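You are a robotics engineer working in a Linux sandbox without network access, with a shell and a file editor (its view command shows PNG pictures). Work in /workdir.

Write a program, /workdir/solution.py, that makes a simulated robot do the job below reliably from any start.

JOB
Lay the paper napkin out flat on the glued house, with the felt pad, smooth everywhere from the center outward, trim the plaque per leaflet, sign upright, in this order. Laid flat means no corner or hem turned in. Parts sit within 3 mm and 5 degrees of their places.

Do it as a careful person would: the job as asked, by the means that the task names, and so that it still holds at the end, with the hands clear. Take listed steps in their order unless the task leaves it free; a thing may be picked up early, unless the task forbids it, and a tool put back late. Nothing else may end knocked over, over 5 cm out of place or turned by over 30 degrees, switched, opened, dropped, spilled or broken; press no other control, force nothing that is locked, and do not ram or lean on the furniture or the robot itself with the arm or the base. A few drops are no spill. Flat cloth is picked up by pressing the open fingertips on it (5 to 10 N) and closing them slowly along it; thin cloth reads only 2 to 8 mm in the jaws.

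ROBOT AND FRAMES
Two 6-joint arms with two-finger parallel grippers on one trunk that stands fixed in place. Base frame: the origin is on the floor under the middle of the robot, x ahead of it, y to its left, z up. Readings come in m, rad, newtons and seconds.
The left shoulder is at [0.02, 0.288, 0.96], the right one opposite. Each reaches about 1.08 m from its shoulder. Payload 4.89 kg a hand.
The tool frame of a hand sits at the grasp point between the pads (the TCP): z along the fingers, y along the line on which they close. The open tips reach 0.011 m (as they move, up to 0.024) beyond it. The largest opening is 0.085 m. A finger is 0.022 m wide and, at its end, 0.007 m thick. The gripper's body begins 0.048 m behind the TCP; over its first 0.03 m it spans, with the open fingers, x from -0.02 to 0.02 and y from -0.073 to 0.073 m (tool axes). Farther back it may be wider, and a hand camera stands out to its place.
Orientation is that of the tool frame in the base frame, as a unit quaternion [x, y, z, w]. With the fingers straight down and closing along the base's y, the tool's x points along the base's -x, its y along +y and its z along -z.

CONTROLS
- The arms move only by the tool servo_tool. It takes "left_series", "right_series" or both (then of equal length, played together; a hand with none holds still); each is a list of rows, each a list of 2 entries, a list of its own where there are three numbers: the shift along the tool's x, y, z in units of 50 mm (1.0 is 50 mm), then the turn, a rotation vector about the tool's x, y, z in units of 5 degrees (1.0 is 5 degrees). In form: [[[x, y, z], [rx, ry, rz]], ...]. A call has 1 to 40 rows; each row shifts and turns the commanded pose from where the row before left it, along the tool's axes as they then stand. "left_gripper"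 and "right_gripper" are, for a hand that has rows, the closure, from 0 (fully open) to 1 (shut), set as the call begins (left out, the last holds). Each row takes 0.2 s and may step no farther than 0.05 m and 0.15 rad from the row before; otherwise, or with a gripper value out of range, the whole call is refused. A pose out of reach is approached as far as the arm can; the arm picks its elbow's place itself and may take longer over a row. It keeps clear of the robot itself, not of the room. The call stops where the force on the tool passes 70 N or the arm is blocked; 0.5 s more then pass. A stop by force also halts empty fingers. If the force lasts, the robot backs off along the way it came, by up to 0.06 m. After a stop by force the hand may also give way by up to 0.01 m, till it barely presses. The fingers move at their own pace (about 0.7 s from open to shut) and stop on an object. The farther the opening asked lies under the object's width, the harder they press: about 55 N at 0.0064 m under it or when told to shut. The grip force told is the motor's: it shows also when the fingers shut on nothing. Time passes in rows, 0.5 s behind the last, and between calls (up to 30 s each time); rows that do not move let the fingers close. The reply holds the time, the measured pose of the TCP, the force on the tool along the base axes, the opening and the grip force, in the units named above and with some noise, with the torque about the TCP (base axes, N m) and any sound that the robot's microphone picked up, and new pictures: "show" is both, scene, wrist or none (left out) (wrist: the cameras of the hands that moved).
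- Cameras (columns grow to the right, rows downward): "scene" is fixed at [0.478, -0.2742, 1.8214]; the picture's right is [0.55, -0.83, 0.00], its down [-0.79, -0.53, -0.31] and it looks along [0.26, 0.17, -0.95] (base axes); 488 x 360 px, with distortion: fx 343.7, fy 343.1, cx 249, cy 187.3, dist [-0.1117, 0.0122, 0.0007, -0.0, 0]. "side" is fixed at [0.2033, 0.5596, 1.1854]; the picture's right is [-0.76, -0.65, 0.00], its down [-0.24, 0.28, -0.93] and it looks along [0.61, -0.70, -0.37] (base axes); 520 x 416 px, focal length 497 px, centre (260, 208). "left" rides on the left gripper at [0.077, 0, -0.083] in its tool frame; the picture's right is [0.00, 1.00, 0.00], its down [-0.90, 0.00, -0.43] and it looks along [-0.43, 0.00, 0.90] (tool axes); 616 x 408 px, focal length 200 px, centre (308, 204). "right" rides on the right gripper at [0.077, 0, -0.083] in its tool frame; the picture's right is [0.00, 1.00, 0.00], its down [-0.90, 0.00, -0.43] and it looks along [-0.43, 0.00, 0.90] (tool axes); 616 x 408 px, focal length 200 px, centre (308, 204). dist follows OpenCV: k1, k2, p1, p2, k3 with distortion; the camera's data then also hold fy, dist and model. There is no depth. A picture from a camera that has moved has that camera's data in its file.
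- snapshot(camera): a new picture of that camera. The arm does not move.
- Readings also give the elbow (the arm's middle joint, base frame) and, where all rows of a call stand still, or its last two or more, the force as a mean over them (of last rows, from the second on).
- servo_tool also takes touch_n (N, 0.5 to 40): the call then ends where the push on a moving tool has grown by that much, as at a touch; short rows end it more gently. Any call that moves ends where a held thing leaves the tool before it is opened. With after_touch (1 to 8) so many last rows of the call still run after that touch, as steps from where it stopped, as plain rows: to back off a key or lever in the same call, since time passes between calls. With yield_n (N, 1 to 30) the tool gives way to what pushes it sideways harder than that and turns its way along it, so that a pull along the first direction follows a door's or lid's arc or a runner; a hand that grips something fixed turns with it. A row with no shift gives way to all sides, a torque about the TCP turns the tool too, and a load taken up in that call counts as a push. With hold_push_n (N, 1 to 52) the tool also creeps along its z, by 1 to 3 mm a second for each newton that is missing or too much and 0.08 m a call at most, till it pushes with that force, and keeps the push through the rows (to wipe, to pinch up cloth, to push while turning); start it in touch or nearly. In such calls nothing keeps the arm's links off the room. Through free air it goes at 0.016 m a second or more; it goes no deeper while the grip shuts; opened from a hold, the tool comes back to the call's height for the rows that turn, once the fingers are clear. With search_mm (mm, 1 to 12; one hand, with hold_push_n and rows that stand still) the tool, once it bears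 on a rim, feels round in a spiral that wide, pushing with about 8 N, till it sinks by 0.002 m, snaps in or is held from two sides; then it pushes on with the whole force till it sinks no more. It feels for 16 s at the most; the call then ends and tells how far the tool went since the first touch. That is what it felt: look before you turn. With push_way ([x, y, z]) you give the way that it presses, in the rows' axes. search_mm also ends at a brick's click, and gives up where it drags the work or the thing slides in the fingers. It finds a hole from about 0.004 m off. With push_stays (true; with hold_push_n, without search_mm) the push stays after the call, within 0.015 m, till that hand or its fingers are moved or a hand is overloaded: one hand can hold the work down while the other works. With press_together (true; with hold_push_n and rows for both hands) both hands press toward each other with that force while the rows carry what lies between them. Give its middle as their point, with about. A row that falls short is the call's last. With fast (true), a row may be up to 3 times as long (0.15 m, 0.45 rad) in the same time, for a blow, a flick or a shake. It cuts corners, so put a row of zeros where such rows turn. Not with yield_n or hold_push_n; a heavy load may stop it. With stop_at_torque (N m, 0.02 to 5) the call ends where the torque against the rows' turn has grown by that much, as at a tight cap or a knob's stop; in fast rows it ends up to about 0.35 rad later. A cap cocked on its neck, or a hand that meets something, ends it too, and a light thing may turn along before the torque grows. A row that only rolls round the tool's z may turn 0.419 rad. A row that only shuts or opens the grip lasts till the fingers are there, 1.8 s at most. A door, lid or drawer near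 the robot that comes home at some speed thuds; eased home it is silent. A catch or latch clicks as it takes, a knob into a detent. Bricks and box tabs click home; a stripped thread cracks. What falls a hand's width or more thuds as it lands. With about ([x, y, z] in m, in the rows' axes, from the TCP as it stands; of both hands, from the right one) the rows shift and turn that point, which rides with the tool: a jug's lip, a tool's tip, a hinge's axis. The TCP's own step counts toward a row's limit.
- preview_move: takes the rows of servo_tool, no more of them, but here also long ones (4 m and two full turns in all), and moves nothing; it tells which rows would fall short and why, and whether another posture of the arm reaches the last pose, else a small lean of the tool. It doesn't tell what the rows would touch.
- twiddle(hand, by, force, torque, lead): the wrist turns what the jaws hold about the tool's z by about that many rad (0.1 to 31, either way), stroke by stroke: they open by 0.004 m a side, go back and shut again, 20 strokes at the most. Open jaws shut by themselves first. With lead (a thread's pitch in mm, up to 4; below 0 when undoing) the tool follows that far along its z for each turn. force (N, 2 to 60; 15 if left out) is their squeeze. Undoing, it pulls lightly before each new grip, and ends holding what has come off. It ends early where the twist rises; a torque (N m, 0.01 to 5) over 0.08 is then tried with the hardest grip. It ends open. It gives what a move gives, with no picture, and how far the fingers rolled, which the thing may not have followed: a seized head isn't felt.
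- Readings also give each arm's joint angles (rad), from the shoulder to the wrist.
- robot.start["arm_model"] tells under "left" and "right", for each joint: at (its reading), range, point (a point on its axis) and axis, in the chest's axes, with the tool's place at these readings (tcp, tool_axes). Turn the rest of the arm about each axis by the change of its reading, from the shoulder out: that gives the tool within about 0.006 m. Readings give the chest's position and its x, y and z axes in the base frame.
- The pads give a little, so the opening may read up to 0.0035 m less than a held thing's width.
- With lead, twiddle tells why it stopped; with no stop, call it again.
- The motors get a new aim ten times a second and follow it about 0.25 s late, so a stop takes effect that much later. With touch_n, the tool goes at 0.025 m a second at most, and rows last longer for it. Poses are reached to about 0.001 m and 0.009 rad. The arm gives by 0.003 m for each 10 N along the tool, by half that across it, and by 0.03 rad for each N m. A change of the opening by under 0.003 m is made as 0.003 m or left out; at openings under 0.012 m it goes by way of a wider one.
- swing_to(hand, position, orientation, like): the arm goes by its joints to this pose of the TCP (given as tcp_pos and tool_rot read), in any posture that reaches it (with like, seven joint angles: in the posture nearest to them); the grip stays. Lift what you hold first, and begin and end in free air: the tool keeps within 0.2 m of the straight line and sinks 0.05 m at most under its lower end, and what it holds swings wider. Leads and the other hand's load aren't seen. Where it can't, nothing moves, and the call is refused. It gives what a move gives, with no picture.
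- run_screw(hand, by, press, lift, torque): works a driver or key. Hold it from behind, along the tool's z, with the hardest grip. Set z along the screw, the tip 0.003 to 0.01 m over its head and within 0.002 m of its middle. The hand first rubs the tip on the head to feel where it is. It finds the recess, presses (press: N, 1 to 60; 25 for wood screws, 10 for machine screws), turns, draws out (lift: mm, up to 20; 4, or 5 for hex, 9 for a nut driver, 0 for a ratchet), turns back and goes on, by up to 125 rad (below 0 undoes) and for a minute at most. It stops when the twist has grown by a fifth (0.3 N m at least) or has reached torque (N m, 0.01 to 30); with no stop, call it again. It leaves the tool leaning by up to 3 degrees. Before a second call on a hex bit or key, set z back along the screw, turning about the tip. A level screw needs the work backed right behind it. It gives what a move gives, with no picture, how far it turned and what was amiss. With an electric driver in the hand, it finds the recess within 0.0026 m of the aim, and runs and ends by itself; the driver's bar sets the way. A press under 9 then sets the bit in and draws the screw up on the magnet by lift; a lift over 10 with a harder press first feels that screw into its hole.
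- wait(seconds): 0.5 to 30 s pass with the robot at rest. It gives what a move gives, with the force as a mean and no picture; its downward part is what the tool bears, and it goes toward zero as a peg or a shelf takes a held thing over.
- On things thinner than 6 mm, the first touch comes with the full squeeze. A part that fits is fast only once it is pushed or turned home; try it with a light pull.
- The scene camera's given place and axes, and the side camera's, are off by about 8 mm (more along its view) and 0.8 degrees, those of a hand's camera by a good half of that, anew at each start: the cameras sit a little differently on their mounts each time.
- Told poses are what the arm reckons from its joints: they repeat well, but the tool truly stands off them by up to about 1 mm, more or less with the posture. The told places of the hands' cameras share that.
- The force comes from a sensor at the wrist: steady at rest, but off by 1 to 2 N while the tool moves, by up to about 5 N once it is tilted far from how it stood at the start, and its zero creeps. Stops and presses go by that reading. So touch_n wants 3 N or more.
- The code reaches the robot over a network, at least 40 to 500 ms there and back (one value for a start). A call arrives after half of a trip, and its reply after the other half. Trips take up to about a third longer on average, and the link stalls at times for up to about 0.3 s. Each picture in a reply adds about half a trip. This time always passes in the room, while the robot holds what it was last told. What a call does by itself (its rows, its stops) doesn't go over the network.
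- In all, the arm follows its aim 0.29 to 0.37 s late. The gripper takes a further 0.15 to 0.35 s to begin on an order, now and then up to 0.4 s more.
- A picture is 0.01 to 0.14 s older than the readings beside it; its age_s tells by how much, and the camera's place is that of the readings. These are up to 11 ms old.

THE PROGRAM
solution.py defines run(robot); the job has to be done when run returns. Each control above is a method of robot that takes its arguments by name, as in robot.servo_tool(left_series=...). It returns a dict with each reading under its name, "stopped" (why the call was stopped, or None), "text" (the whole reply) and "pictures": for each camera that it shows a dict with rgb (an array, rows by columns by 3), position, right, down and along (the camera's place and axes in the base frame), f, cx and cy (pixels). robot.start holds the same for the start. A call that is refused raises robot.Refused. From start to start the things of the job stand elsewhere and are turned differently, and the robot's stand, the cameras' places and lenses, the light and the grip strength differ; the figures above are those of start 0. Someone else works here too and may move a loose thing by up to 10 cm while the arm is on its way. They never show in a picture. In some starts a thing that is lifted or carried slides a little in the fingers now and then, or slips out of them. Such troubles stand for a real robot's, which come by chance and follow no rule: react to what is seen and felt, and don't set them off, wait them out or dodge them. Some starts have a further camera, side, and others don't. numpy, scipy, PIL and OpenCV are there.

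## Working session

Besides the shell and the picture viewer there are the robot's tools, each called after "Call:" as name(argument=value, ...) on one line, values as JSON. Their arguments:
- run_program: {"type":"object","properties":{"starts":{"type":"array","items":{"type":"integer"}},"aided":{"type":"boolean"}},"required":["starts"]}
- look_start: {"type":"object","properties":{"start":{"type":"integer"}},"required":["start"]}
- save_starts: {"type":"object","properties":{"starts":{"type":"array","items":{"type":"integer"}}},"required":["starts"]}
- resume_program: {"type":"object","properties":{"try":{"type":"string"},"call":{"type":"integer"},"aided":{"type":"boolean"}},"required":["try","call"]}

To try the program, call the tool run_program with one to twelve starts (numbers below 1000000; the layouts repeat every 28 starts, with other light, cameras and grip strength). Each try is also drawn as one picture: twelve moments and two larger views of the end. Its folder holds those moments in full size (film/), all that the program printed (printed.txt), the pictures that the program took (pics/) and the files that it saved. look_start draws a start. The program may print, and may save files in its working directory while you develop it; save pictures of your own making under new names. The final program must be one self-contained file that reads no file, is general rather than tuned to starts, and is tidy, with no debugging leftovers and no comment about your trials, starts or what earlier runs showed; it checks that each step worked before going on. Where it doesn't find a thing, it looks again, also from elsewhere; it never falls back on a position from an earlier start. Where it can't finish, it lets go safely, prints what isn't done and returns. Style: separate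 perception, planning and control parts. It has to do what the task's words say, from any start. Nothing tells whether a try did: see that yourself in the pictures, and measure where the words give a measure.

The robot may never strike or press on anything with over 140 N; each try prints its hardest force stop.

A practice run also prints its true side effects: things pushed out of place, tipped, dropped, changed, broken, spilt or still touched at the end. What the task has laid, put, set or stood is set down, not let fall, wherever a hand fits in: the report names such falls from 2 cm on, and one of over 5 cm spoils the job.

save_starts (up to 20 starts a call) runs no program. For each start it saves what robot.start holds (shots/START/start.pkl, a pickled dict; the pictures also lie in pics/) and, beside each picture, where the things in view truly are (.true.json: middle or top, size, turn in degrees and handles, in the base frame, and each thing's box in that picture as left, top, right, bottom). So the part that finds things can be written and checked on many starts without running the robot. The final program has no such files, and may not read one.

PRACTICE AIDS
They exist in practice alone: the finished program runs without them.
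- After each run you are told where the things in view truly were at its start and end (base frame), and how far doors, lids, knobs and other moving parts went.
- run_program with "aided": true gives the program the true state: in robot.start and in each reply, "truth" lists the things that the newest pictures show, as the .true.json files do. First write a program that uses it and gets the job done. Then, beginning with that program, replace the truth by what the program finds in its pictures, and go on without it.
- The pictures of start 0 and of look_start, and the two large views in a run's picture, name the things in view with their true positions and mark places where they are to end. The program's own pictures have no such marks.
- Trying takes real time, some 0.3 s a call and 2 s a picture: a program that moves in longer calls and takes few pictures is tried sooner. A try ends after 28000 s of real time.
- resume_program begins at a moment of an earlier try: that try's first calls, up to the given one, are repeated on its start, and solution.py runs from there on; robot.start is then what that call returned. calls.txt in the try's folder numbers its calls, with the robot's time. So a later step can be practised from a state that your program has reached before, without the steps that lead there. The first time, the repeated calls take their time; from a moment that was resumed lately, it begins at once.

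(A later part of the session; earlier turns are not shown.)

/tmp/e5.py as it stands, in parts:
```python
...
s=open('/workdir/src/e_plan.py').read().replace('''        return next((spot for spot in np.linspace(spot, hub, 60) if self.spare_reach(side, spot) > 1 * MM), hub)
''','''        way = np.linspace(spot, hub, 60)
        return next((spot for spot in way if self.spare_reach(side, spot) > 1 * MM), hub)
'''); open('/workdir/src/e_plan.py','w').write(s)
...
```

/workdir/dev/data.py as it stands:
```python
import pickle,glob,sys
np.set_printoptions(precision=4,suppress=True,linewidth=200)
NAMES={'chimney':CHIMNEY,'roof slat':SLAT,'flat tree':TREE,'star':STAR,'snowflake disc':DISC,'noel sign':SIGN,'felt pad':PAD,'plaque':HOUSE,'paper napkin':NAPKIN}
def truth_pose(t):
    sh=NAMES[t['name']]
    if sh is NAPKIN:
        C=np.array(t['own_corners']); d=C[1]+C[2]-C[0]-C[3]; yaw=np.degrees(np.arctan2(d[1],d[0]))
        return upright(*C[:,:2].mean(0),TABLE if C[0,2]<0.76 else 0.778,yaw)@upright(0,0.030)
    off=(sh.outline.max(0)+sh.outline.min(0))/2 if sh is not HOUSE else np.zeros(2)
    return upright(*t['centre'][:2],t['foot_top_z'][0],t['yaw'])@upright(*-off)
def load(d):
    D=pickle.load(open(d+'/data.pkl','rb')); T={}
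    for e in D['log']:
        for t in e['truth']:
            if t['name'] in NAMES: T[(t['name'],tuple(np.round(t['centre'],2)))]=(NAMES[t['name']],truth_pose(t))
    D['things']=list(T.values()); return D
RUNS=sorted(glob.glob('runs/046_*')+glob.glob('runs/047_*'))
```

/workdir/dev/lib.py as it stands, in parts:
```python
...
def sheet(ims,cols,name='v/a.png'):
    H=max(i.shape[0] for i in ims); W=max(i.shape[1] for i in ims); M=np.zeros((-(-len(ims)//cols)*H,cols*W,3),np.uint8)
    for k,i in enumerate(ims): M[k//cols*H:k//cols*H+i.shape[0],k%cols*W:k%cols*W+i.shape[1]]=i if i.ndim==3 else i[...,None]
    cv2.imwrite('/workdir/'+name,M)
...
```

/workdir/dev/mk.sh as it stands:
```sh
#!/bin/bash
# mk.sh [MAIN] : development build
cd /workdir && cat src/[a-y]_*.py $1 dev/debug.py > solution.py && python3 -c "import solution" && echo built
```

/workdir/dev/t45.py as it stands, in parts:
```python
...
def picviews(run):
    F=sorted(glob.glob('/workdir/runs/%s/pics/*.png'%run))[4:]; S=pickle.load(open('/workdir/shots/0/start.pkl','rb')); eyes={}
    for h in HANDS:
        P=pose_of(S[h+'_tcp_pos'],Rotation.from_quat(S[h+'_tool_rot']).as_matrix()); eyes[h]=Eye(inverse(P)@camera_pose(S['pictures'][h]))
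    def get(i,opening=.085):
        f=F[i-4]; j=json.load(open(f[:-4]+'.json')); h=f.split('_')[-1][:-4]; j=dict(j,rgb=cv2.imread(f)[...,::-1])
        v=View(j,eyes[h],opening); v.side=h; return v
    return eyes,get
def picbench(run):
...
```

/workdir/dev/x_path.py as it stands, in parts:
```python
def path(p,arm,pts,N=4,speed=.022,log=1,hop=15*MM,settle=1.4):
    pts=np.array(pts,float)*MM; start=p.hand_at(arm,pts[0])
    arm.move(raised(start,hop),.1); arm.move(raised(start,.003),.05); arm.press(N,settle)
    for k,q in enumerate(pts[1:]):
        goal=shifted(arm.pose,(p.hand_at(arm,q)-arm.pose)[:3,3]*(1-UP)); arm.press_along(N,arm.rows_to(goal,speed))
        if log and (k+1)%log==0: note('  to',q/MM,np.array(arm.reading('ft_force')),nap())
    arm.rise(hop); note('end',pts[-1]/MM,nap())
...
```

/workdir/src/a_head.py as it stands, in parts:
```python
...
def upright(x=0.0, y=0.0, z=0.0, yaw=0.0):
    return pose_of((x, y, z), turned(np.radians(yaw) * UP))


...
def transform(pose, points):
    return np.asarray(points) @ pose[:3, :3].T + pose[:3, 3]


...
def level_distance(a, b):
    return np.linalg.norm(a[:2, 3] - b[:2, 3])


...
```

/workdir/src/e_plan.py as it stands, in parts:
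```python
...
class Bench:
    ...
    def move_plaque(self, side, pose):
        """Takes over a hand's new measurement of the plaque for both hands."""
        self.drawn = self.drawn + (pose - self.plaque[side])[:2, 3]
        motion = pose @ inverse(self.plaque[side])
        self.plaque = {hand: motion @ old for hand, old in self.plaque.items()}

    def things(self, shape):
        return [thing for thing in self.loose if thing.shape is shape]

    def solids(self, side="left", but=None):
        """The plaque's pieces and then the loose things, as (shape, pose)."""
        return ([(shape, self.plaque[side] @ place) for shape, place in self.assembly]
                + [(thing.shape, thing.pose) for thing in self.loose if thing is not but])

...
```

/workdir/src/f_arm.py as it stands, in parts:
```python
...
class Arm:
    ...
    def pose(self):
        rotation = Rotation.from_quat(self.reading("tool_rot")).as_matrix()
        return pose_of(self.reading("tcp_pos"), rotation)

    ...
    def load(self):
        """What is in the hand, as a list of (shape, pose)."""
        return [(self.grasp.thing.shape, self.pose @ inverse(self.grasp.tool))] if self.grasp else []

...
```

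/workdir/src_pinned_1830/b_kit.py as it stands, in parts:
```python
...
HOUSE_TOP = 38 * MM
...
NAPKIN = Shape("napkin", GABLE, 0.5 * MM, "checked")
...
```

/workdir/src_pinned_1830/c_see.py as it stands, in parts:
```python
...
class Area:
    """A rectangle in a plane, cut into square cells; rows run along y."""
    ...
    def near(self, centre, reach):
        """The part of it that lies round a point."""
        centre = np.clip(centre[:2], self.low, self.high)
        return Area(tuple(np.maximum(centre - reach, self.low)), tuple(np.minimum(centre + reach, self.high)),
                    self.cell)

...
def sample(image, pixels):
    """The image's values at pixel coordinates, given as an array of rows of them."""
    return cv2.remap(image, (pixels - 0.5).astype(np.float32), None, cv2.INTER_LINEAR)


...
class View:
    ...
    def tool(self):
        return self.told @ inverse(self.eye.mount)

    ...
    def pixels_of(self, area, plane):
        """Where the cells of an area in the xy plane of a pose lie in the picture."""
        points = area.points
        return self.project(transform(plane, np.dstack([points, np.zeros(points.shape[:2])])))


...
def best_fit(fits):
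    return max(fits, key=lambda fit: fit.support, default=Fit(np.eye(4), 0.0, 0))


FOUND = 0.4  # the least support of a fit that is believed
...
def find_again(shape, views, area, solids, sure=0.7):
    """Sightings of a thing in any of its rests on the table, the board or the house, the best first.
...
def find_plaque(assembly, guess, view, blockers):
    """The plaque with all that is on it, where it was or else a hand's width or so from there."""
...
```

View /workdir/v/a.png

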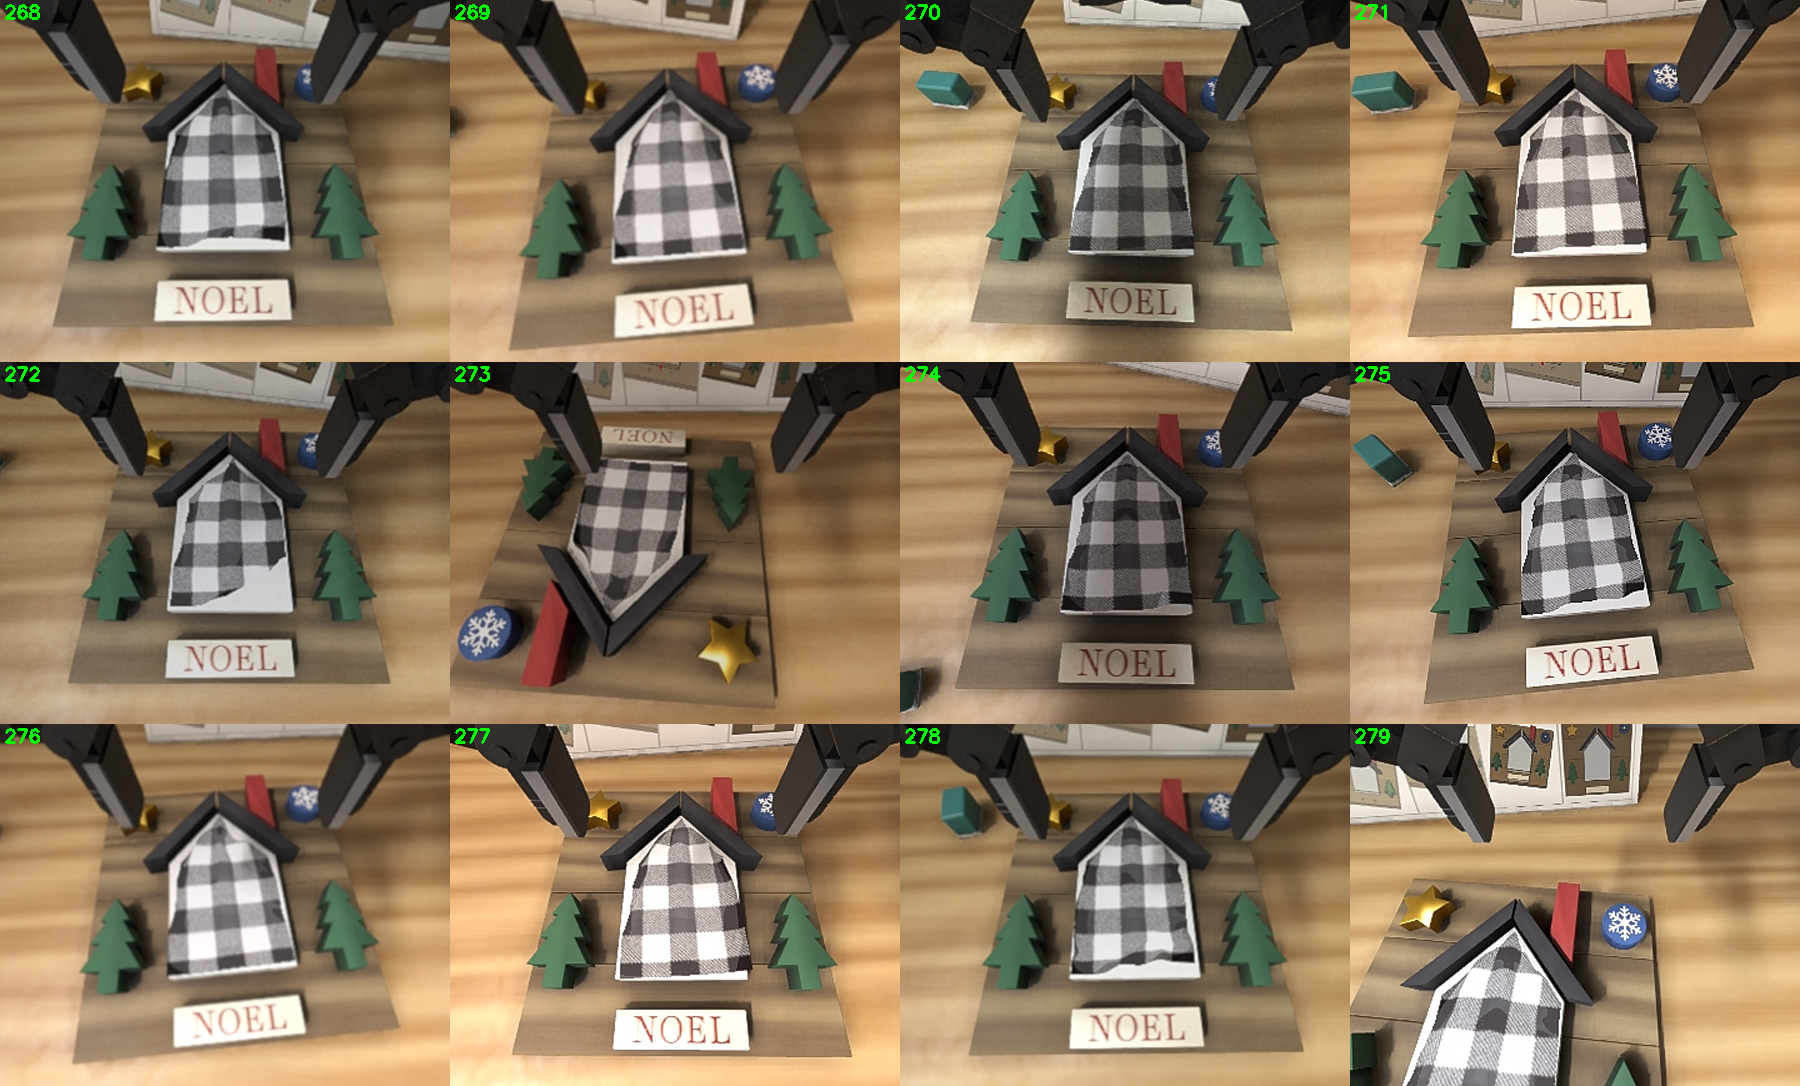

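```bash
cd /workdir; dev/mk.sh; cat dev/lib.py | head -40; sed -n 1,8p dev/t7.py; for r in 272 275; do ls runs/104_start$r/pics | grep png | sed 's/.png//' | tr '\n' ' ' | cut -c1-900; echo; done
```

```text
built
import glob as _g
exec(''.join(open(f).read() for f in sorted(_g.glob('/workdir/src/[a-e]_*.py')))+open('/workdir/dev/data.py').read())
import time
def mkviews(D):
    eyes={}; V=[]
    for e in D['log']:
        h=e['side']
        if h not in eyes: eyes[h]=Eye(inverse(e['tool'])@camera_pose(e['picture']))
        v=View(e['picture'],eyes[h],e['opening']); v.tag=e['tag']; v.side=h; V.append(v)
    for h in eyes: eyes[h].wood=table_tint([v for v in V if v.side==h and v.tag=='survey'])
    return eyes,V
def err(shape,p,T):
    d=inverse(T)@p; per=360/shape.symmetry
    return d[:2,3]*1e3,(yaw_of(d)+per/2)%per-per/2
def calibrated(D,show=False):
    eyes,V=mkviews(D); P={}; I=np.eye(4)
    f=sightings(HOUSE,[v for v in V if v.tag=='survey'],WORKSPACE,count=2)[0]
    for h in HANDS:
        g=fit_pose([(HOUSE,I)],f.pose,[v for v in V if v.side==h and v.tag=='calib'],searches=(16,8,4,2),calibrate=True)
        g=fit_pose([(HOUSE,I),(BOARD,I)],g.pose,[v for v in V if v.side==h and v.tag in('calib','survey')],searches=(4,2,2),calibrate=True)
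        P[h]=g.pose; T=[T for s,T in D['things'] if s is HOUSE][0]
        if show: print(h,eyes[h].wood.round(2),'%.2f %.2f'%(f.support,g.support),'cam',(eyes[h].error[:3,3]*1e3).round(1),np.degrees(turn_of(eyes[h].error)).round(2),'house',np.round(g.pose[:2,3]*1e3-T[:2,3]*1e3,1),'%.2f'%err(HOUSE,g.pose,T)[1])
    return eyes,V,P
def cached(d):
    import os
    if not os.path.exists(d+'/cal.pkl'):
        D=load(d); eyes,V,P=calibrated(D); pickle.dump(({h:eyes[h].error for h in eyes},P),open(d+'/cal.pkl','wb'))
    D=load(d); eyes,V=mkviews(D); E,P=pickle.load(open(d+'/cal.pkl','rb'))
    for h in eyes: eyes[h].error=E[h]
    return D,eyes,V,P
def overlay(v,things,s=2,mask=True):
    im=cv2.resize(v.rgb[...,::-1].astype(np.uint8),None,fx=s,fy=s,interpolation=cv2.INTER_CUBIC); cl=v.clear()
    if mask:
        c,_=cv2.findContours(cv2.resize(v.clear(0),None,fx=s,fy=s,interpolation=cv2.INTER_NEAREST),cv2.RETR_LIST,cv2.CHAIN_APPROX_NONE); cv2.drawContours(im,c,-1,(0,255,255),1)
    for sh,T in things:
        for p in contour(sh,T,v,cl)[1]: cv2.circle(im,tuple(np.round((p*s-0.5)*16).astype(int)),12,(255,0,255),-1,shift=4)
    return im
def sheet(ims,cols,name='v/a.png'):
    H=max(i.shape[0] for i in ims); W=max(i.shape[1] for i in ims); M=np.zeros((-(-len(ims)//cols)*H,cols*W,3),np.uint8)
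    for k,i in enumerate(ims): M[k//cols*H:k//cols*H+i.shape[0],k%cols*W:k%cols*W+i.shape[1]]=i if i.ndim==3 else i[...,None]
exec(open('dev/lib.py').read())
sys.path.insert(0,'tools'); from truth import things
S=load(RUNS[0])['start']; K={h:Kinematics(S['arm_model'][h],np.array(S['chest position'])) for h in HANDS}
def bench_of(k):
    T=things(k); P=truth_pose(T['plaque'])
    loose=[Thing(NAMES[t['name']],truth_pose(t)) for t in T.values() if t['name'] in NAMES and t['name'] not in('plaque','paper napkin')]
    g=Area((0.61,-0.47),(1.1,0.5),0.005).points.reshape(-1,2)
    return Bench({h:P for h in HANDS},loose,WORKSPACE,np.array([[0.68,0.41,0.81]]),g),T
000_left 000_right 000_scene 000_side 002_left 004_right 007_right 009_right 011_left 014_left 016_left 019_left 021_left 024_left 026_left 030_right 033_right 035_right 038_right 040_right 044_left 047_left 051_left 074_right 090_right 106_right 125_left 127_left 130_left 133_left 137_left 140_left 309_left 318_right 320_right 322_right 325_right 329_right 332_right 394_right 402_left 404_left 408_left 411_left 416_left 418_left 420_left 422_left 424_left 427_left 431_left 433_left 439_left 443_right 445_right 448_right 451_right 454_right 456_right 458_right 477_right 479_right 481_right 484_right 487_right 490_right 509_right 511_right 513_right 516_right 519_right 523_right 531_left 533_left 536_left 539_left 544_left 546_left 548_left 551_left 553_left 556_left 559_left 563_left 582_left 585_right 587_right 590_right 593_right 596_right 611_right 614_right 616_right 619_right 622_ri

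000_left 000_right 000_scene 000_side 002_left 005_right 007_right 010_right 012_left 015_left 017_left 020_left 022_left 025_left 027_left 033_right 035_right 038_right 040_right 043_right 047_left 050_left 052_left 072_right 087_right 106_left 108_left 110_left 114_left 118_left 121_left 294_left 303_right 305_right 307_right 310_right 314_right 318_right 375_right 385_left 387_left 390_left 393_left 395_left 402_left 404_left 407_right 409_right 412_right 415_right 417_right 435_right 437_right 439_right 442_right 445_right 449_right 466_right 468_right 470_right 474_right 477_right 481_right 500_right 502_right 504_right 507_right 510_right 512_right 527_right 529_right 531_right 534_right 537_right 540_right 560_right 563_left 565_left 568_left 571_left 576_left 578_left 580_left 598_left 600_left 604_right 606_right 609_right 612_right 616_right 635_right 637_right 639_right 642_ri
```

```bash
cd /workdir; nproc; cat > dev/t50.py <<'P'
exec(open('dev/t45.py').read().split("if __name__=='__main__':\n    B,pl")[0])
from multiprocessing import Pool
def stages(run):
    f='/workdir/exp/st_%s.pkl'%run
    if os.path.exists(f): return pickle.load(open(f,'rb'))
    B,pl,get=picbench(run); F=sorted(glob.glob('/workdir/runs/%s/pics/*.png'%run)); out=[]; nap=B.things(NAPKIN)[0]; table=None
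    for i in range(20,len(F)):
        v=get(i); c=int(F[i].split('/')[-1][:3]); P=B.plaque[v.side]
        if c>470: break
        top=transform(P,(0,0,HOUSE_TOP)); d=top-v.pose[:3,3]
        if table is None and level_distance(v.pose,nap.pose)<.06 and v.pose[2,3]>.92:
            g=best_fit(find_again(NAPKIN,[v],B.worktop.near(nap.pose[:3,3],.16),B.solids(but=nap),.7)); table=(v,g.pose)
        if np.linalg.norm(d[:2])<.11 and -d[2]>.19 and -d[2]<.25:
            g=find_plaque(B.assembly,P,v,[])
            if g.support>FOUND: B.move_plaque(v.side,g.pose); out.append((c,v,g.pose))
    pickle.dump((table,out),open(f,'wb')); return table,out
def rect(v,P,s=.0006):
    A=Area((-.068,-.098),(.068,.098),s); return sample(v.rgb,v.pixels_of(A,P@upright(z=HOUSE_TOP)))[::-1,:,::-1].clip(0,255).astype(np.uint8).copy()
if __name__=='__main__':
    runs=[d.split('/')[-1] for r in sys.argv[1:] for d in sorted(glob.glob('/workdir/runs/%s*'%r))]
    with Pool(4) as p: R=p.map(stages,runs)
    for r,(t,o) in zip(runs,R): print(r,t is not None,[(c,v.side[0]) for c,v,P in o])
P
time python3 dev/t50.py 103_ 104_ 102_
```

```text
2
103_start224 True [(50, 'r'), (115, 'l'), (293, 'r'), (403, 'l'), (435, 'r'), (468, 'r')]
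103_start225 True [(123, 'l'), (338, 'r'), (434, 'l'), (465, 'r')]
103_start226 True [(52, 'l'), (131, 'l'), (141, 'r'), (340, 'r'), (441, 'l')]
103_start227 True [(92, 'l'), (284, 'r'), (383, 'l'), (415, 'r'), (447, 'r')]
103_start228 True [(85, 'l'), (287, 'r'), (407, 'l'), (424, 'r'), (445, 'r')]
103_start229 True [(90, 'l'), (280, 'r'), (380, 'l'), (419, 'r'), (452, 'r')]
103_start230 True [(92, 'l'), (287, 'r'), (385, 'l'), (415, 'r'), (448, 'r')]
103_start231 True [(51, 'r'), (61, 'r'), (140, 'l'), (314, 'r'), (439, 'l')]
103_start232 True [(88, 'l'), (287, 'r'), (385, 'l'), (418, 'r'), (449, 'r')]
103_start233 True [(50, 'r'), (115, 'l'), (296, 'r'), (403, 'l'), (419, 'r'), (439, 'r')]
103_start234 True [(50, 'r'), (53, 'r'), (122, 'r'), (309, 'r'), (412, 'l'), (446, 'r')]
103_start235 True [(91, 'l'), (274, 'r'), (376, 'l'), (408, 'r'), (440, 'r')]
104_start268 True [(90, 'l'), (291, 'r'), (391, 'l'), (408, 'r'), (429, 'r'), (462, 'l')]
104_start269 True [(103, 'l'), (300, 'r'), (397, 'l'), (430, 'r'), (445, 'r'), (460, 'r'), (466, 'r')]
104_start270 True [(103, 'l'), (308, 'r'), (406, 'l'), (439, 'r')]
104_start271 True [(50, 'r'), (113, 'l'), (307, 'r'), (404, 'l'), (438, 'r'), (469, 'r')]
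104_start272 True [(125, 'l'), (318, 'r'), (439, 'l'), (456, 'r')]
104_start273 True [(128, 'l'), (329, 'r'), (409, 'l'), (440, 'r')]
104_start274 True [(107, 'l'), (299, 'r'), (386, 'l'), (420, 'r'), (453, 'r')]
104_start275 True [(106, 'l'), (303, 'r'), (402, 'l'), (404, 'l'), (435, 'r'), (466, 'r')]
104_start276 True [(90, 'l'), (283, 'r'), (383, 'l'), (445, 'r'), (460, 'r')]
104_start277 True [(50, 'r'), (59, 'r'), (106, 'l'), (280, 'r'), (401, 'l'), (436, 'r'), (469, 'r')]
104_start278 True [(50, 'l'), (53, 'l'), (64, 'r'), (67, 'r'), (75, 'r'), (137, 'l'), (305, 'r'), (415, 'l'), (446, 'r')]
104_start279 True [(92, 'l'), (285, 'r'), (381, 'l'), (414, 'r')]
102_start240 True [(93, 'l'), (282, 'r'), (383, 'l'), (401, 'r'), (422, 'r'), (455, 'l')]
102_start241 True [(90, 'l'), (291, 'r'), (395, 'l')]
102_start242 True [(102, 'l'), (283, 'r'), (387, 'l'), (421, 'r'), (453, 'r')]
102_start243 True [(50, 'r'), (98, 'l'), (297, 'r'), (396, 'l'), (398, 'l')]
102_start244 True [(91, 'l'), (276, 'r'), (377, 'l'), (411, 'r'), (440, 'r')]
102_start245 True [(124, 'l'), (310, 'r'), (415, 'l'), (446, 'r')]
102_start246 True [(89, 'l'), (301, 'r'), (382, 'l'), (415, 'r'), (449, 'r')]
102_start247 True [(92, 'l'), (286, 'r'), (384, 'l'), (417, 'r'), (437, 'r'), (461, 'r')]
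102_start248 True [(86, 'l'), (288, 'r'), (392, 'l'), (424, 'r'), (458, 'r')]
102_start249 True [(50, 'r'), (60, 'r'), (109, 'l'), (276, 'r'), (391, 'l'), (393, 'l')]
102_start250 True [(56, 'l'), (103, 'l'), (286, 'r'), (391, 'l'), (443, 'r')]
102_start251 True [(92, 'l'), (280, 'r'), (282, 'r'), (390, 'l'), (423, 'r'), (455, 'r')]
real	1m45.853s
user	3m19.116s
sys	0m6.776s
```

```bash
cd /workdir; cat > dev/t51.py <<'P'
exec(open('dev/t50.py').read().rsplit("if __name__",1)[0])
def three(run):
    t,o=stages(run); a=[x for x in o if 80<x[0]<150][-1]; b=[x for x in o if 260<x[0]<345][0]; c=[x for x in o if x[0]>370][0]
    return t,(a,b,c)
if __name__=='__main__':
    rows=[[],[],[]]
    for s in sys.argv[1:]:
        run=glob.glob('/workdir/runs/10[234]_start'+s)[0].split('/')[-1]; t,T=three(run)
        for r,(c,v,P) in zip(rows,T):
            im=rect(v,P); cv2.putText(im,'%s %d'%(s,c),(3,14),0,.5,(0,255,0),1); r.append(im)
    sheet(sum(rows,[]),len(rows[0]))
P
python3 dev/t51.py 272 275 278 274 268 277 271 279
```

```text
(no output)
```

View /workdir/v/a.png

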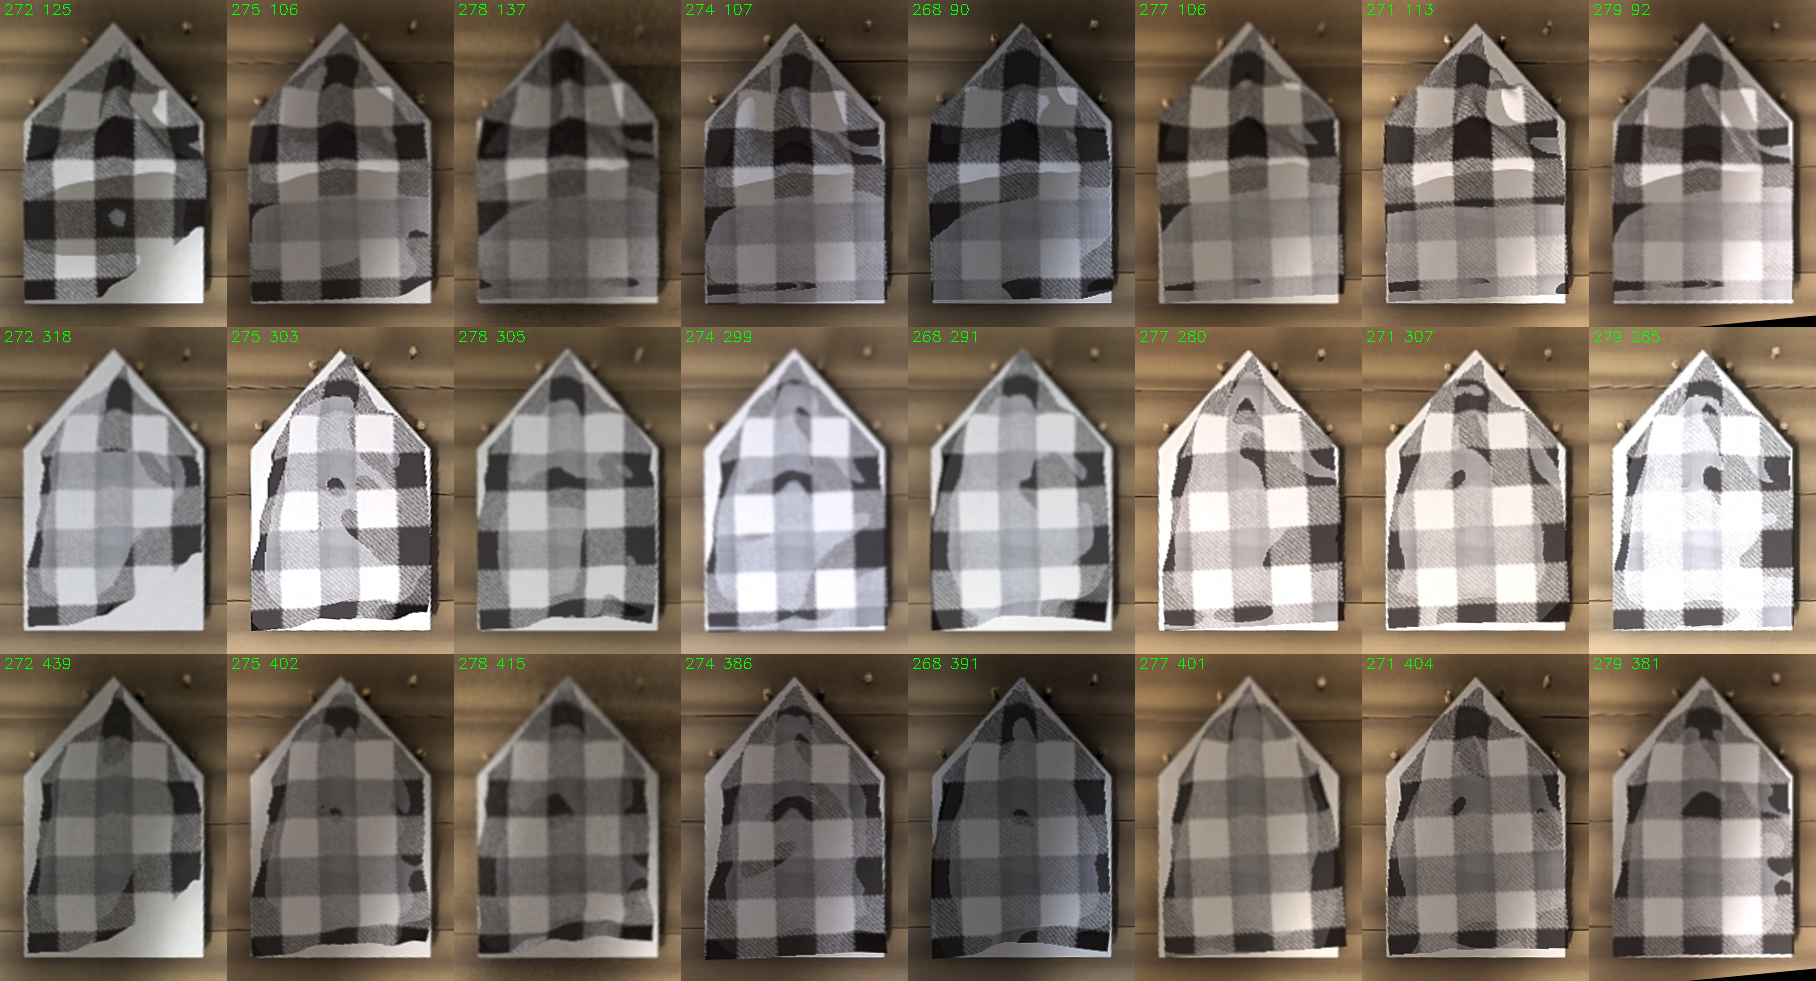

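```bash
cd /workdir; cat > dev/t52.py <<'P'
exec(open('dev/t51.py').read().rsplit("if __name__",1)[0])
def held(run):
    f='/workdir/exp/held_%s.pkl'%run
    if os.path.exists(f): return pickle.load(open(f,'rb'))
    t,T=three(run); c1,v1,P1=T[0]; o=stages(run)[1]; eye={v.side:v.eye for c,v,P in o}; out=[]
    eyes,get=picviews(run); F=sorted(glob.glob('/workdir/runs/%s/pics/*.png'%run))
    for i,fn in enumerate(F):
        c=int(fn.split('/')[-1][:3])
        if 55<c<c1:
            h=fn.split('_')[-1][:-4]; eyes[h].error=eye[h].error; eyes[h].wood=eye[h].wood
            v=get(i,.056)
            if v.tool[2,2]>-.7: out.append((c,v,P1))
    pickle.dump(out,open(f,'wb')); return out
if __name__=='__main__':
    for d in sorted(glob.glob('/workdir/runs/10[234]_start*')):
        run=d.split('/')[-1]; print(run,[(c,v.side[0]) for c,v,P in held(run)],end='; ')
    ims=[]
    for s in sys.argv[1:]:
        run=glob.glob('/workdir/runs/10[234]_start'+s)[0].split('/')[-1]
        for c,v,P in held(run)+[three(run)[1][0]]:
            im=rect(v,P); cv2.putText(im,'%s %d'%(s,c),(3,14),0,.5,(0,255,0),1); ims.append(im)
    sheet(ims,8)
P
python3 dev/t52.py 272 275 274 278 225 245 270 269
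```

```text
102_start240 [(74, 'r')]; 102_start241 [(70, 'r')]; 102_start242 [(68, 'r'), (84, 'r')]; 102_start243 [(79, 'r')]; 102_start244 [(72, 'r')]; 102_start245 [(92, 'r'), (105, 'r')]; 102_start246 [(71, 'r')]; 102_start247 [(72, 'r')]; 102_start248 [(67, 'r')]; 102_start249 [(90, 'r')]; 102_start250 [(85, 'r')]; 102_start251 [(72, 'r')]; 103_start224 [(81, 'r'), (97, 'r')]; 103_start225 [(74, 'r'), (88, 'r'), (104, 'r')]; 103_start226 [(99, 'r'), (113, 'r')]; 103_start227 [(72, 'r')]; 103_start228 [(66, 'r')]; 103_start229 [(72, 'r')]; 103_start230 [(74, 'r')]; 103_start231 [(110, 'r'), (123, 'r')]; 103_start232 [(70, 'r')]; 103_start233 []; 103_start234 [(102, 'l')]; 103_start235 [(73, 'r')]; 104_start268 [(71, 'r')]; 104_start269 [(68, 'r'), (85, 'r')]; 104_start270 [(69, 'r'), (85, 'r')]; 104_start271 [(81, 'r'), (95, 'r')]; 104_start272 [(74, 'r'), (90, 'r'), (106, 'r')]; 104_start273 [(95, 'r'), (110, 'r')]; 104_start274 [(72, 'r'), (89, 'r')]; 104_start275 [(72, 'r'), (87, 'r')]; 104_start276 [(70, 'r')]; 104_start277 [(88, 'r')]; 104_start278 [(104, 'r'), (119, 'r')]; 104_start279 [(73, 'r')]; 
```

View /workdir/v/a.png

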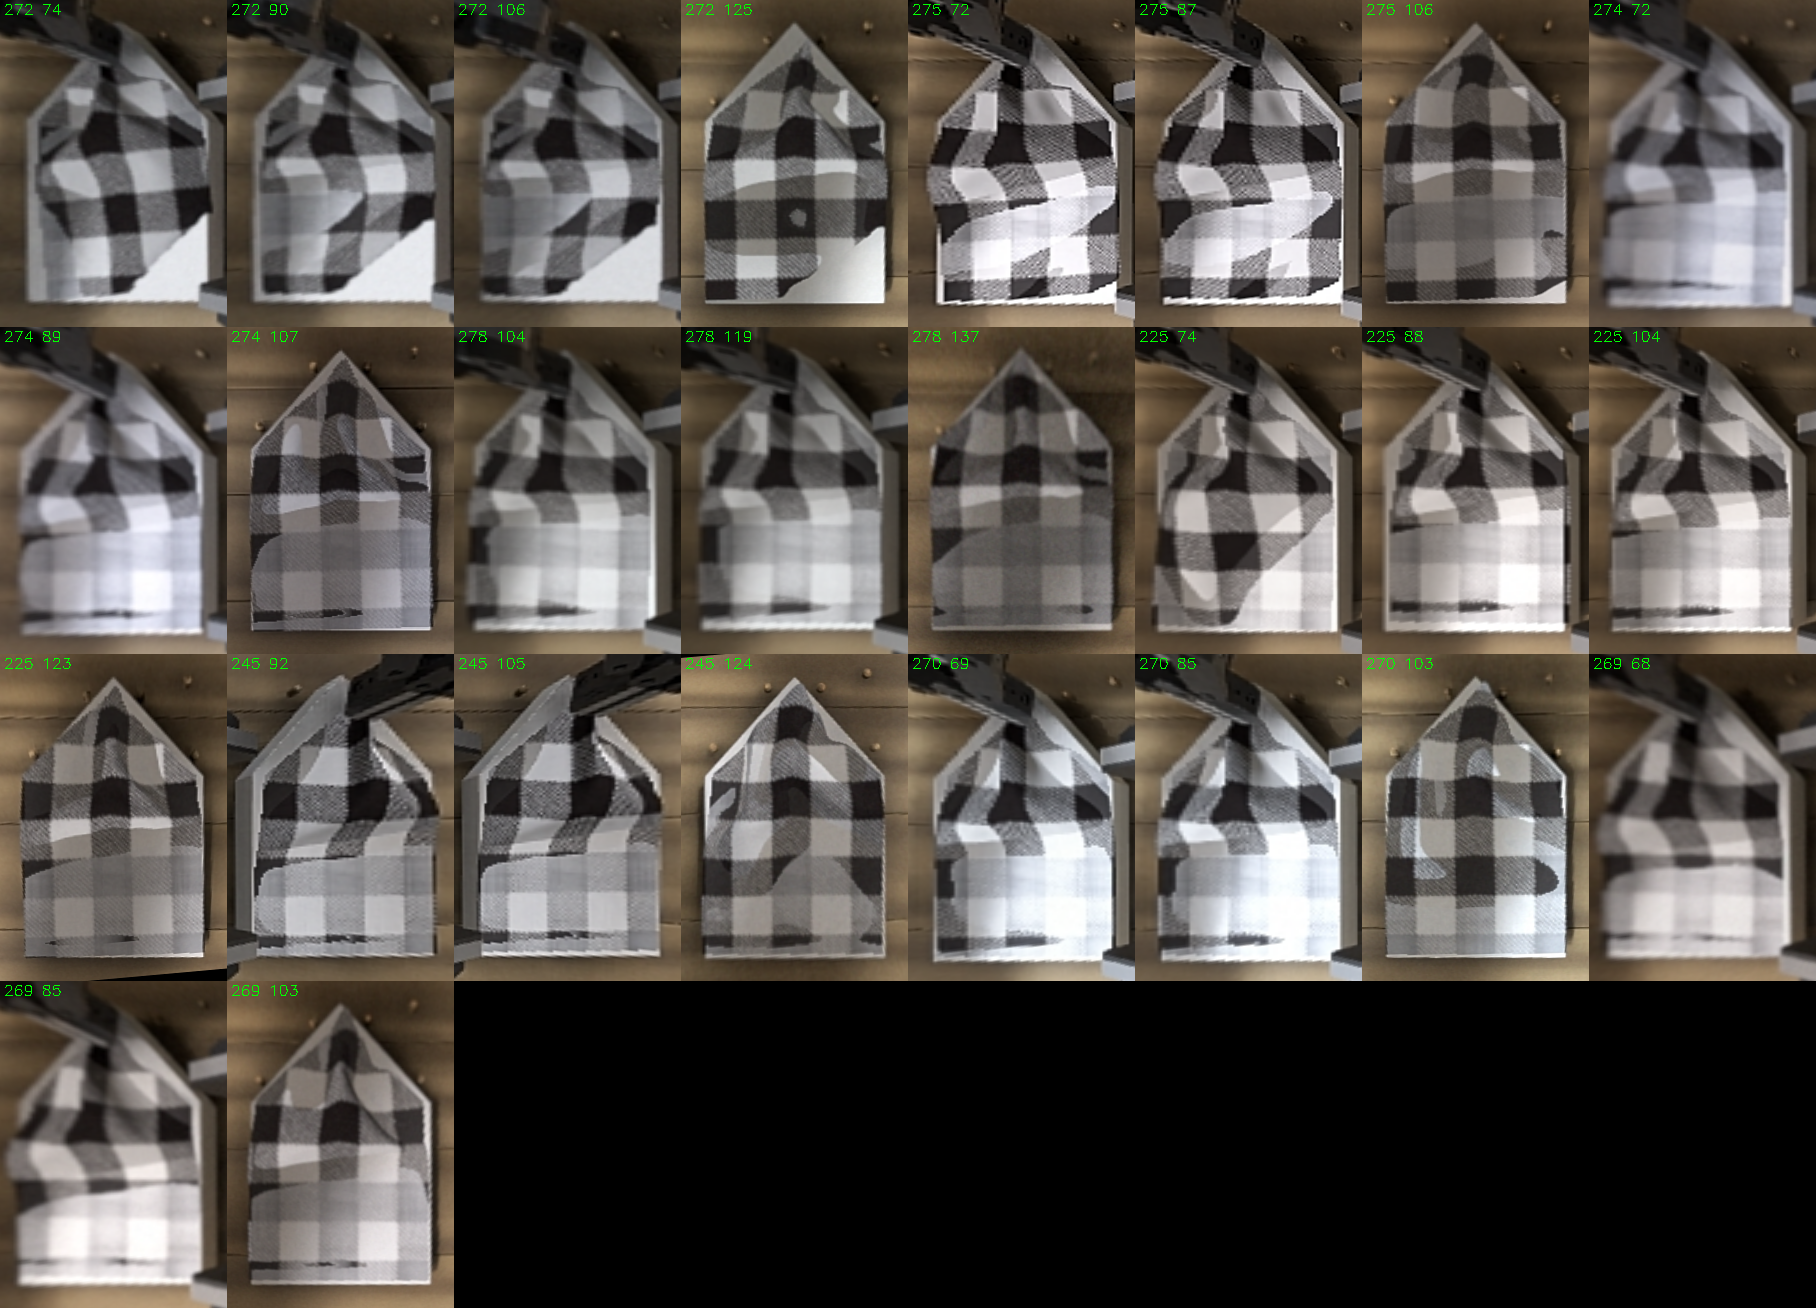

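```bash
cd /workdir; sed -n 36,75p runs/104_start272/calls.txt | tr '\n' ';'; echo; cat runs/104_start272/pics/000_side.json | head -c 300; echo; for f in x_rub x_dab2 x_lay x_path x_8 x_9; do echo "--- $f"; tail -n 32 dev/$f.py | cut -c1-190; done
```

```text
36 68.4 s snapshot;37 70.6 s servo_tool;38 70.7 s snapshot;39 72.5 s servo_tool;40 73.6 s servo_tool;41 74.7 s servo_tool;42 74.8 s snapshot;43 76.0 s servo_tool;44 77.1 s servo_tool;45 78.2 s servo_tool;46 79.9 s servo_tool;47 81.8 s servo_tool;48 87.9 s servo_tool;49 90.3 s servo_tool;50 92.0 s servo_tool;51 94.6 s servo_tool;52 97.7 s servo_tool;53 99.0 s servo_tool;54 102.5 s servo_tool;55 104.1 s servo_tool;56 105.2 s servo_tool;57 106.3 s servo_tool;58 110.7 s servo_tool;59 110.8 s snapshot;60 115.1 s servo_tool;61 116.6 s servo_tool;62 120.3 s servo_tool;63 121.7 s servo_tool;64 123.0 s servo_tool;65 124.1 s servo_tool;66 125.4 s servo_tool;67 129.0 s servo_tool;68 130.5 s servo_tool;69 131.6 s servo_tool;70 132.7 s servo_tool;71 137.1 s servo_tool;72 137.2 s snapshot;73 141.5 s servo_tool;74 143.0 s servo_tool;75 146.5 s servo_tool;
{"position": [0.6153, 0.8282, 1.1686], "right": [-0.9913, -0.132, 0.0], "down": [-0.0516, 0.3875, -0.9204], "along": [0.1215, -0.9124, -0.391], "f": 476.4, "cx": 260.0, "cy": 208.0, "age_s": 0.064}
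--- x_rub
BASE=dict(lean=16,tips=10,N=4,speed=0.022,dabs=1,still=1.4,hold=6)
VAR={3:dict(),5:dict(),13:dict(dabs=0,speed=0.04,still=0.8),12:dict(dabs=0,speed=0.04,still=0.8)}
def short(): return napkin_truth()[4:]
def rub(arm,holder,plan,tool,N,speed,still,hold,**k):
    at=lambda spot: plan.pad_at(arm.side,spot)@tool
    aside=raised(at(plan.CENTRE+0.08*plan.toward(arm.side)),HOVER); arm.move(raised(aside,.03),.15); arm.move(aside,.1)
    H=plan.holding(holder.side)
    holder.move(raised(H,.15),opening=SPREAD); holder.move(raised(H,7*MM),0.08,within=1*MM); holder.feel_to(raised(H,-.01),4); holder.press(hold,1.0,push_stays=True)
    note('hold',holder.look() and short())
    for end in plan.strokes(arm.side):
        down=at(plan.CENTRE); arm.move(raised(down,.015),.1); arm.move(raised(down,.003),.05); arm.press(N,still)
        arm.press_along(N,arm.rows_to(shifted(arm.pose,(at(end)-down)[:3,3]),speed)); s=tilts(arm,at(end)); arm.rise(.015)
        note(end/MM,s,holder.look() and short())
    arm.move(aside,.1); holder.rise(.06,.05); note('off',holder.look() and short()); holder.move(PARKED[holder.side])
def rub_try(robot,**V):
    link=Link(robot); L,R=Arm(link,'left'),Arm(link,'right'); P=truth_pose(TRUTH['plaque']); T=true_of('felt pad')
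    R.move(PARKED['right']); lay_now(L,P); note('laid',L.look() and short())
    tool=take_pad(L,T,V['lean'],V['tips'],1)
    plan=Smoothing(Bench({s:P for s in HANDS},[],None,None))
    L.move(raised(plan.pad_at('left',plan.CENTRE)@tool,.05),.12)
    if V['dabs']:
        for spot in plan.dabs():
            goal=plan.pad_at('left',spot)@tool
            L.move(raised(goal,.015),.1); L.move(raised(goal,.003),.05); L.press(V['N'],V['still']); L.rise(.015)
        L.rise(.05); note('dabbed',L.look() and short())
    rub(L,R,plan,tool,**V)
    S=upright(0.72,0.21,TABLE); L.move(raised(S@tool,.08),.12); L.move(raised(S@tool,.006),.05); L.feel_to(raised(S@tool,-.006),4); L.set_opening(.048); L.rise(.1); L.look(); L.move(PARKED['
    R.move(raised(S@tool,.15)); R.look(); tool=take_pad(R,true_of('felt pad'),V['lean'],V['tips'],1)
    rub(R,L,plan,tool,**V)
    R.move(raised(plan.pad_at('right',plan.CENTRE)@tool,.12),.12); note('END',R.look() and short())
def run(robot):
    k=which(robot); note(k,VAR[k]); rub_try(robot,**{**BASE,**VAR[k]})
--- x_dab2
def run(robot):
    H=TrueHands(robot); p=TruePaperer(H); p.inspect(); arm=pad_in_hand(H,p)
    for spot in p.plan.dabs('left')[:6]:
        pose=p.hand_at(arm,spot); arm.move(raised(pose,.02),.1); arm.move(raised(pose,.003),.05); note(spot/MM,'near',nap())
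        arm.press(4,1.4); note('   down',feel(arm,pose),nap()); arm.rise(.02); note('   up',nap())
    p.photo()
--- x_lay
     3:dict(v=64,path=DRAG,free=1),
     4:dict(v=68,path=DRAG),
     5:dict(v=68,path=DRAG,free=1),
     6:dict(v=72,path=DRAG),
     8:dict(v=60,path=DRAG),
     12:dict(v=64,path=DRAG,yaw=9),
     13:dict(v=64,path=DRAG,yaw=-9)}
def lay_try(robot,v,path,w=19,u=0,N=5,speed=0.05,free=0,yaw=0,turn=0):
    link=Link(robot); arm,cam=Arm(link,'left'),Arm(link,'right')
    nap=[truth_pose(t) for t in TRUTH['now'] if t['name']=='paper napkin'][0]; nap[2,3]=TABLE
    P=truth_pose(TRUTH['plaque']); w*=MM
    cam.move(pose_of((P[0,3]-.02,P[1,3]-0.22,1.0),hand_down(0))); cam.move(pose_of((P[0,3],P[1,3]-0.22,0.88),hand_down(-90,-80)))
    hold=upright(u*MM,v*MM)@pose_of(tip_reach(w)*UP,hand_down(90+yaw))
    arm.move(raised(nap@hold,.08),opening=w); arm.move(raised(nap@hold,.009),0.05,within=.7*MM); arm.move(raised(nap@hold,.006),0.05,within=.7*MM)
    arm.feel_to(raised(nap@hold,-.01),3); arm.press(N,1.2)
    for o in (w*2/3,w/3,0): arm.press(N,0.6,opening=o)
    arm.look(); d=inverse(nap)@[truth_pose(t) for t in TRUTH['now'] if t['name']=='paper napkin'][0]
    note('pinch',arm.opening,brief(d),napkin_truth()[-48:])
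    at=lambda dy,dz: P@upright(0,dy*MM,HOUSE_TOP+dz*MM)@hold@upright(yaw=-turn)
    arm.rise(0.16,0.1); arm.move(raised(at(*path[0]),0.015),0.1)
    for k,p in enumerate(path):
        arm.move(at(*p),speed,within=3*MM if k<len(path)-1 else .7*MM)
        if k<len(path)-1: cam.look()
    note('low',arm.look() and napkin_truth())
    arm.feel_to(at(0,-10),3); arm.press(4,0.6)
    if free: arm.rise(2*MM,0.01); arm.set_opening(w)
    else:
        for o in (w/2,w): arm.press(4,0.6,opening=o)
    arm.rise(0.06,0.05); cam.look(); arm.set_opening(FULL_OPENING)
    note('FREE',arm.look() and napkin_truth())
def run(robot):
    k=which(robot); note(k,{a:b for a,b in VAR[k].items() if a!='path'}); lay_try(robot,**VAR[k])
--- x_path
    pts=np.array(pts,float)*MM; start=p.hand_at(arm,pts[0])
    arm.move(raised(start,hop),.1); arm.move(raised(start,.003),.05); arm.press(N,settle)
    for k,q in enumerate(pts[1:]):
        goal=shifted(arm.pose,(p.hand_at(arm,q)-arm.pose)[:3,3]*(1-UP)); arm.press_along(N,arm.rows_to(goal,speed))
        if log and (k+1)%log==0: note('  to',q/MM,np.array(arm.reading('ft_force')),nap())
    arm.rise(hop); note('end',pts[-1]/MM,nap())
C=(0,-12)
def hand_for(p,arm,spot,way):
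    pad=p.bench.plaque[arm.side]@upright(*np.array(spot)*MM,HOUSE_TOP+NAPKIN.height,heading(way)+90)
    want=0 if abs((p.bench.plaque[arm.side][:2,:2]@way)[1])>.7 else (-90 if arm.side=='left' else 90)
    return nearest_turned([pad@t@arm.grasp.tool for t in PAD.turns],pose_of(rotation=hand_down(want)))
def hold(p,holder,spot,way,spread=80,N=6):
    H=p.hands; pose=p.bench.plaque[holder.side]@on_fingertips(np.append(np.array(spot)*MM,HOUSE_TOP),heading(-np.array(way)),-62,spread*MM)
    H.travel(holder,raised(pose,HOVER),spread*MM,.15); holder.move(raised(pose,7*MM),.05,within=1*MM); holder.feel_to(raised(pose,-.01),3); holder.press(N,1.0,push_stays=True)
    note('hold',spot,feel(holder,pose),nap())
def lanes(p,arm,way,hspot,L,N=4,speed=.022,spread=80):
    H=p.hands; holder=H.arms[other_hand(arm.side)]; way=np.array(way,float)
    aside=raised(hand_for(p,arm,np.array(C)+60*way,way),HOVER); arm.move(raised(arm.pose,max(aside[2,3]-arm.pose[2,3],0)),.1); arm.move(aside,.12)
    hold(p,holder,hspot,way,spread)
    for a,b in L:
        start=hand_for(p,arm,a,way); arm.move(raised(start,.015),.1); arm.move(raised(start,.003),.05); arm.press(N,1.2); s=nap()
        goal=shifted(arm.pose,(hand_for(p,arm,b,way)-arm.pose)[:3,3]*(1-UP)); arm.press_along(N,arm.rows_to(goal,speed)); f=np.array(arm.reading('ft_force'))
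        arm.rise(.015); note('   dn',s); note(a,b,f,nap())
    arm.move(aside,.1); holder.rise(HOVER,.05); note('off',nap())
def flicks(p,arm,ends,s=10,N=4,speed=.022,settle=1.2):
    for e in ends:
        e=np.array(e,float); d=e-C; a=e-s*unit(d) if np.linalg.norm(d)>1 else e
        start=p.hand_at(arm,a*MM); arm.move(raised(start,.022),.1); arm.move(raised(start,.003),.05); arm.press(N,settle); t=nap()
        if s and a is not e:
            goal=shifted(arm.pose,(p.hand_at(arm,e*MM)-start)[:3,3]*(1-UP)); arm.press_along(N,arm.rows_to(goal,speed))
        arm.rise(.022); note(e,t[t.index('L'):t.index(' z')],'>',nap())
ENDS=[C,(0,28),(0,-55),(22,-12),(-22,-12),(22,25),(-22,-58),(-22,25),(22,-58),(0,64),(42,-62),(-42,0),(42,0),(-42,-62)]
--- x_8
def setup(robot):
    link=Link(robot); H=Hands.__new__(Hands); H.arms={}
    for side in HANDS:
        a=Arm.__new__(Arm); a.link,a.side,a.grasp=link,side,None
        a.kinematics=Kinematics(MODEL[side],np.array([0,0,.9601])); H.arms[side]=a
        a.eye=Eye(inverse(a.pose)@camera_pose(robot.snapshot(camera=side)['pictures'][side]))
    print(peek(1)); P=truth_pose(TRUTH['plaque'])
    H.bench=Bench({h:P for h in HANDS},[Thing(NAPKIN,P),Thing(PAD,upright(.7,.5,TABLE))],WORKSPACE,np.array([[2.,2,.8]]),np.array([[.7,0]]))
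    H.planner=Planner(H.bench,{s:a.kinematics for s,a in H.arms.items()})
    return H,Paperer(H)
def run(robot):
    H,pp=setup(robot); P=H.bench.plaque['left']
    for cam in ('side','scene','left','right'):
        try: cv2.imwrite('m_%s.png'%cam,robot.snapshot(camera=cam)['pictures'][cam]['rgb'][...,::-1])
        except Exception: pass
    for a in H.arms.values():
        tip=transform(inverse(P)@a.pose,tip_reach(a.opening)*UP)*1e3
        print(a.side,'tip',tip,'F',np.array(a.reading('ft_force')),'T',np.array(a.reading('wrist_torque')),'%.4f'%a.opening,'axis',(inverse(P)@a.pose)[:3,2]*100)
--- x_9
def setup(robot):
    link=Link(robot); H=Hands.__new__(Hands); H.arms={}
    for side in HANDS:
        a=Arm.__new__(Arm); a.link,a.side,a.grasp=link,side,None
        a.kinematics=Kinematics(MODEL[side],np.array([0,0,.9601])); H.arms[side]=a
        a.eye=Eye(inverse(a.pose)@camera_pose(robot.snapshot(camera=side)['pictures'][side]))
    print(peek(1)); P=truth_pose(TRUTH['plaque'])
    H.bench=Bench({h:P for h in HANDS},[Thing(NAPKIN,P),Thing(PAD,upright(.7,.5,TABLE))],WORKSPACE,np.array([[2.,2,.8]]),np.array([[.7,0]]))
    H.planner=Planner(H.bench,{s:a.kinematics for s,a in H.arms.items()})
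    return H,Paperer(H)
def run(robot):
    H,pp=setup(robot); P=H.bench.plaque['left']; holder,arm=H.arms['left'],H.arms['right']
    def look(tag):
        for cam in ('left','right'): cv2.imwrite('%s_%s.png'%(tag,cam),robot.snapshot(camera=cam)['pictures'][cam]['rgb'][...,::-1])
        print(tag,peek(1),*['%s tip%s F%s'%(a.side[0],transform(inverse(P)@a.pose,tip_reach(a.opening)*UP)*1e3,np.array(a.reading('ft_force'))) for a in H.arms.values()])
    look('a')
    for t in 'bcd':
        holder.move(raised(backed(holder.pose,.03),.0107),.05); look(t)
    arm.rise(.02); look('e')
```

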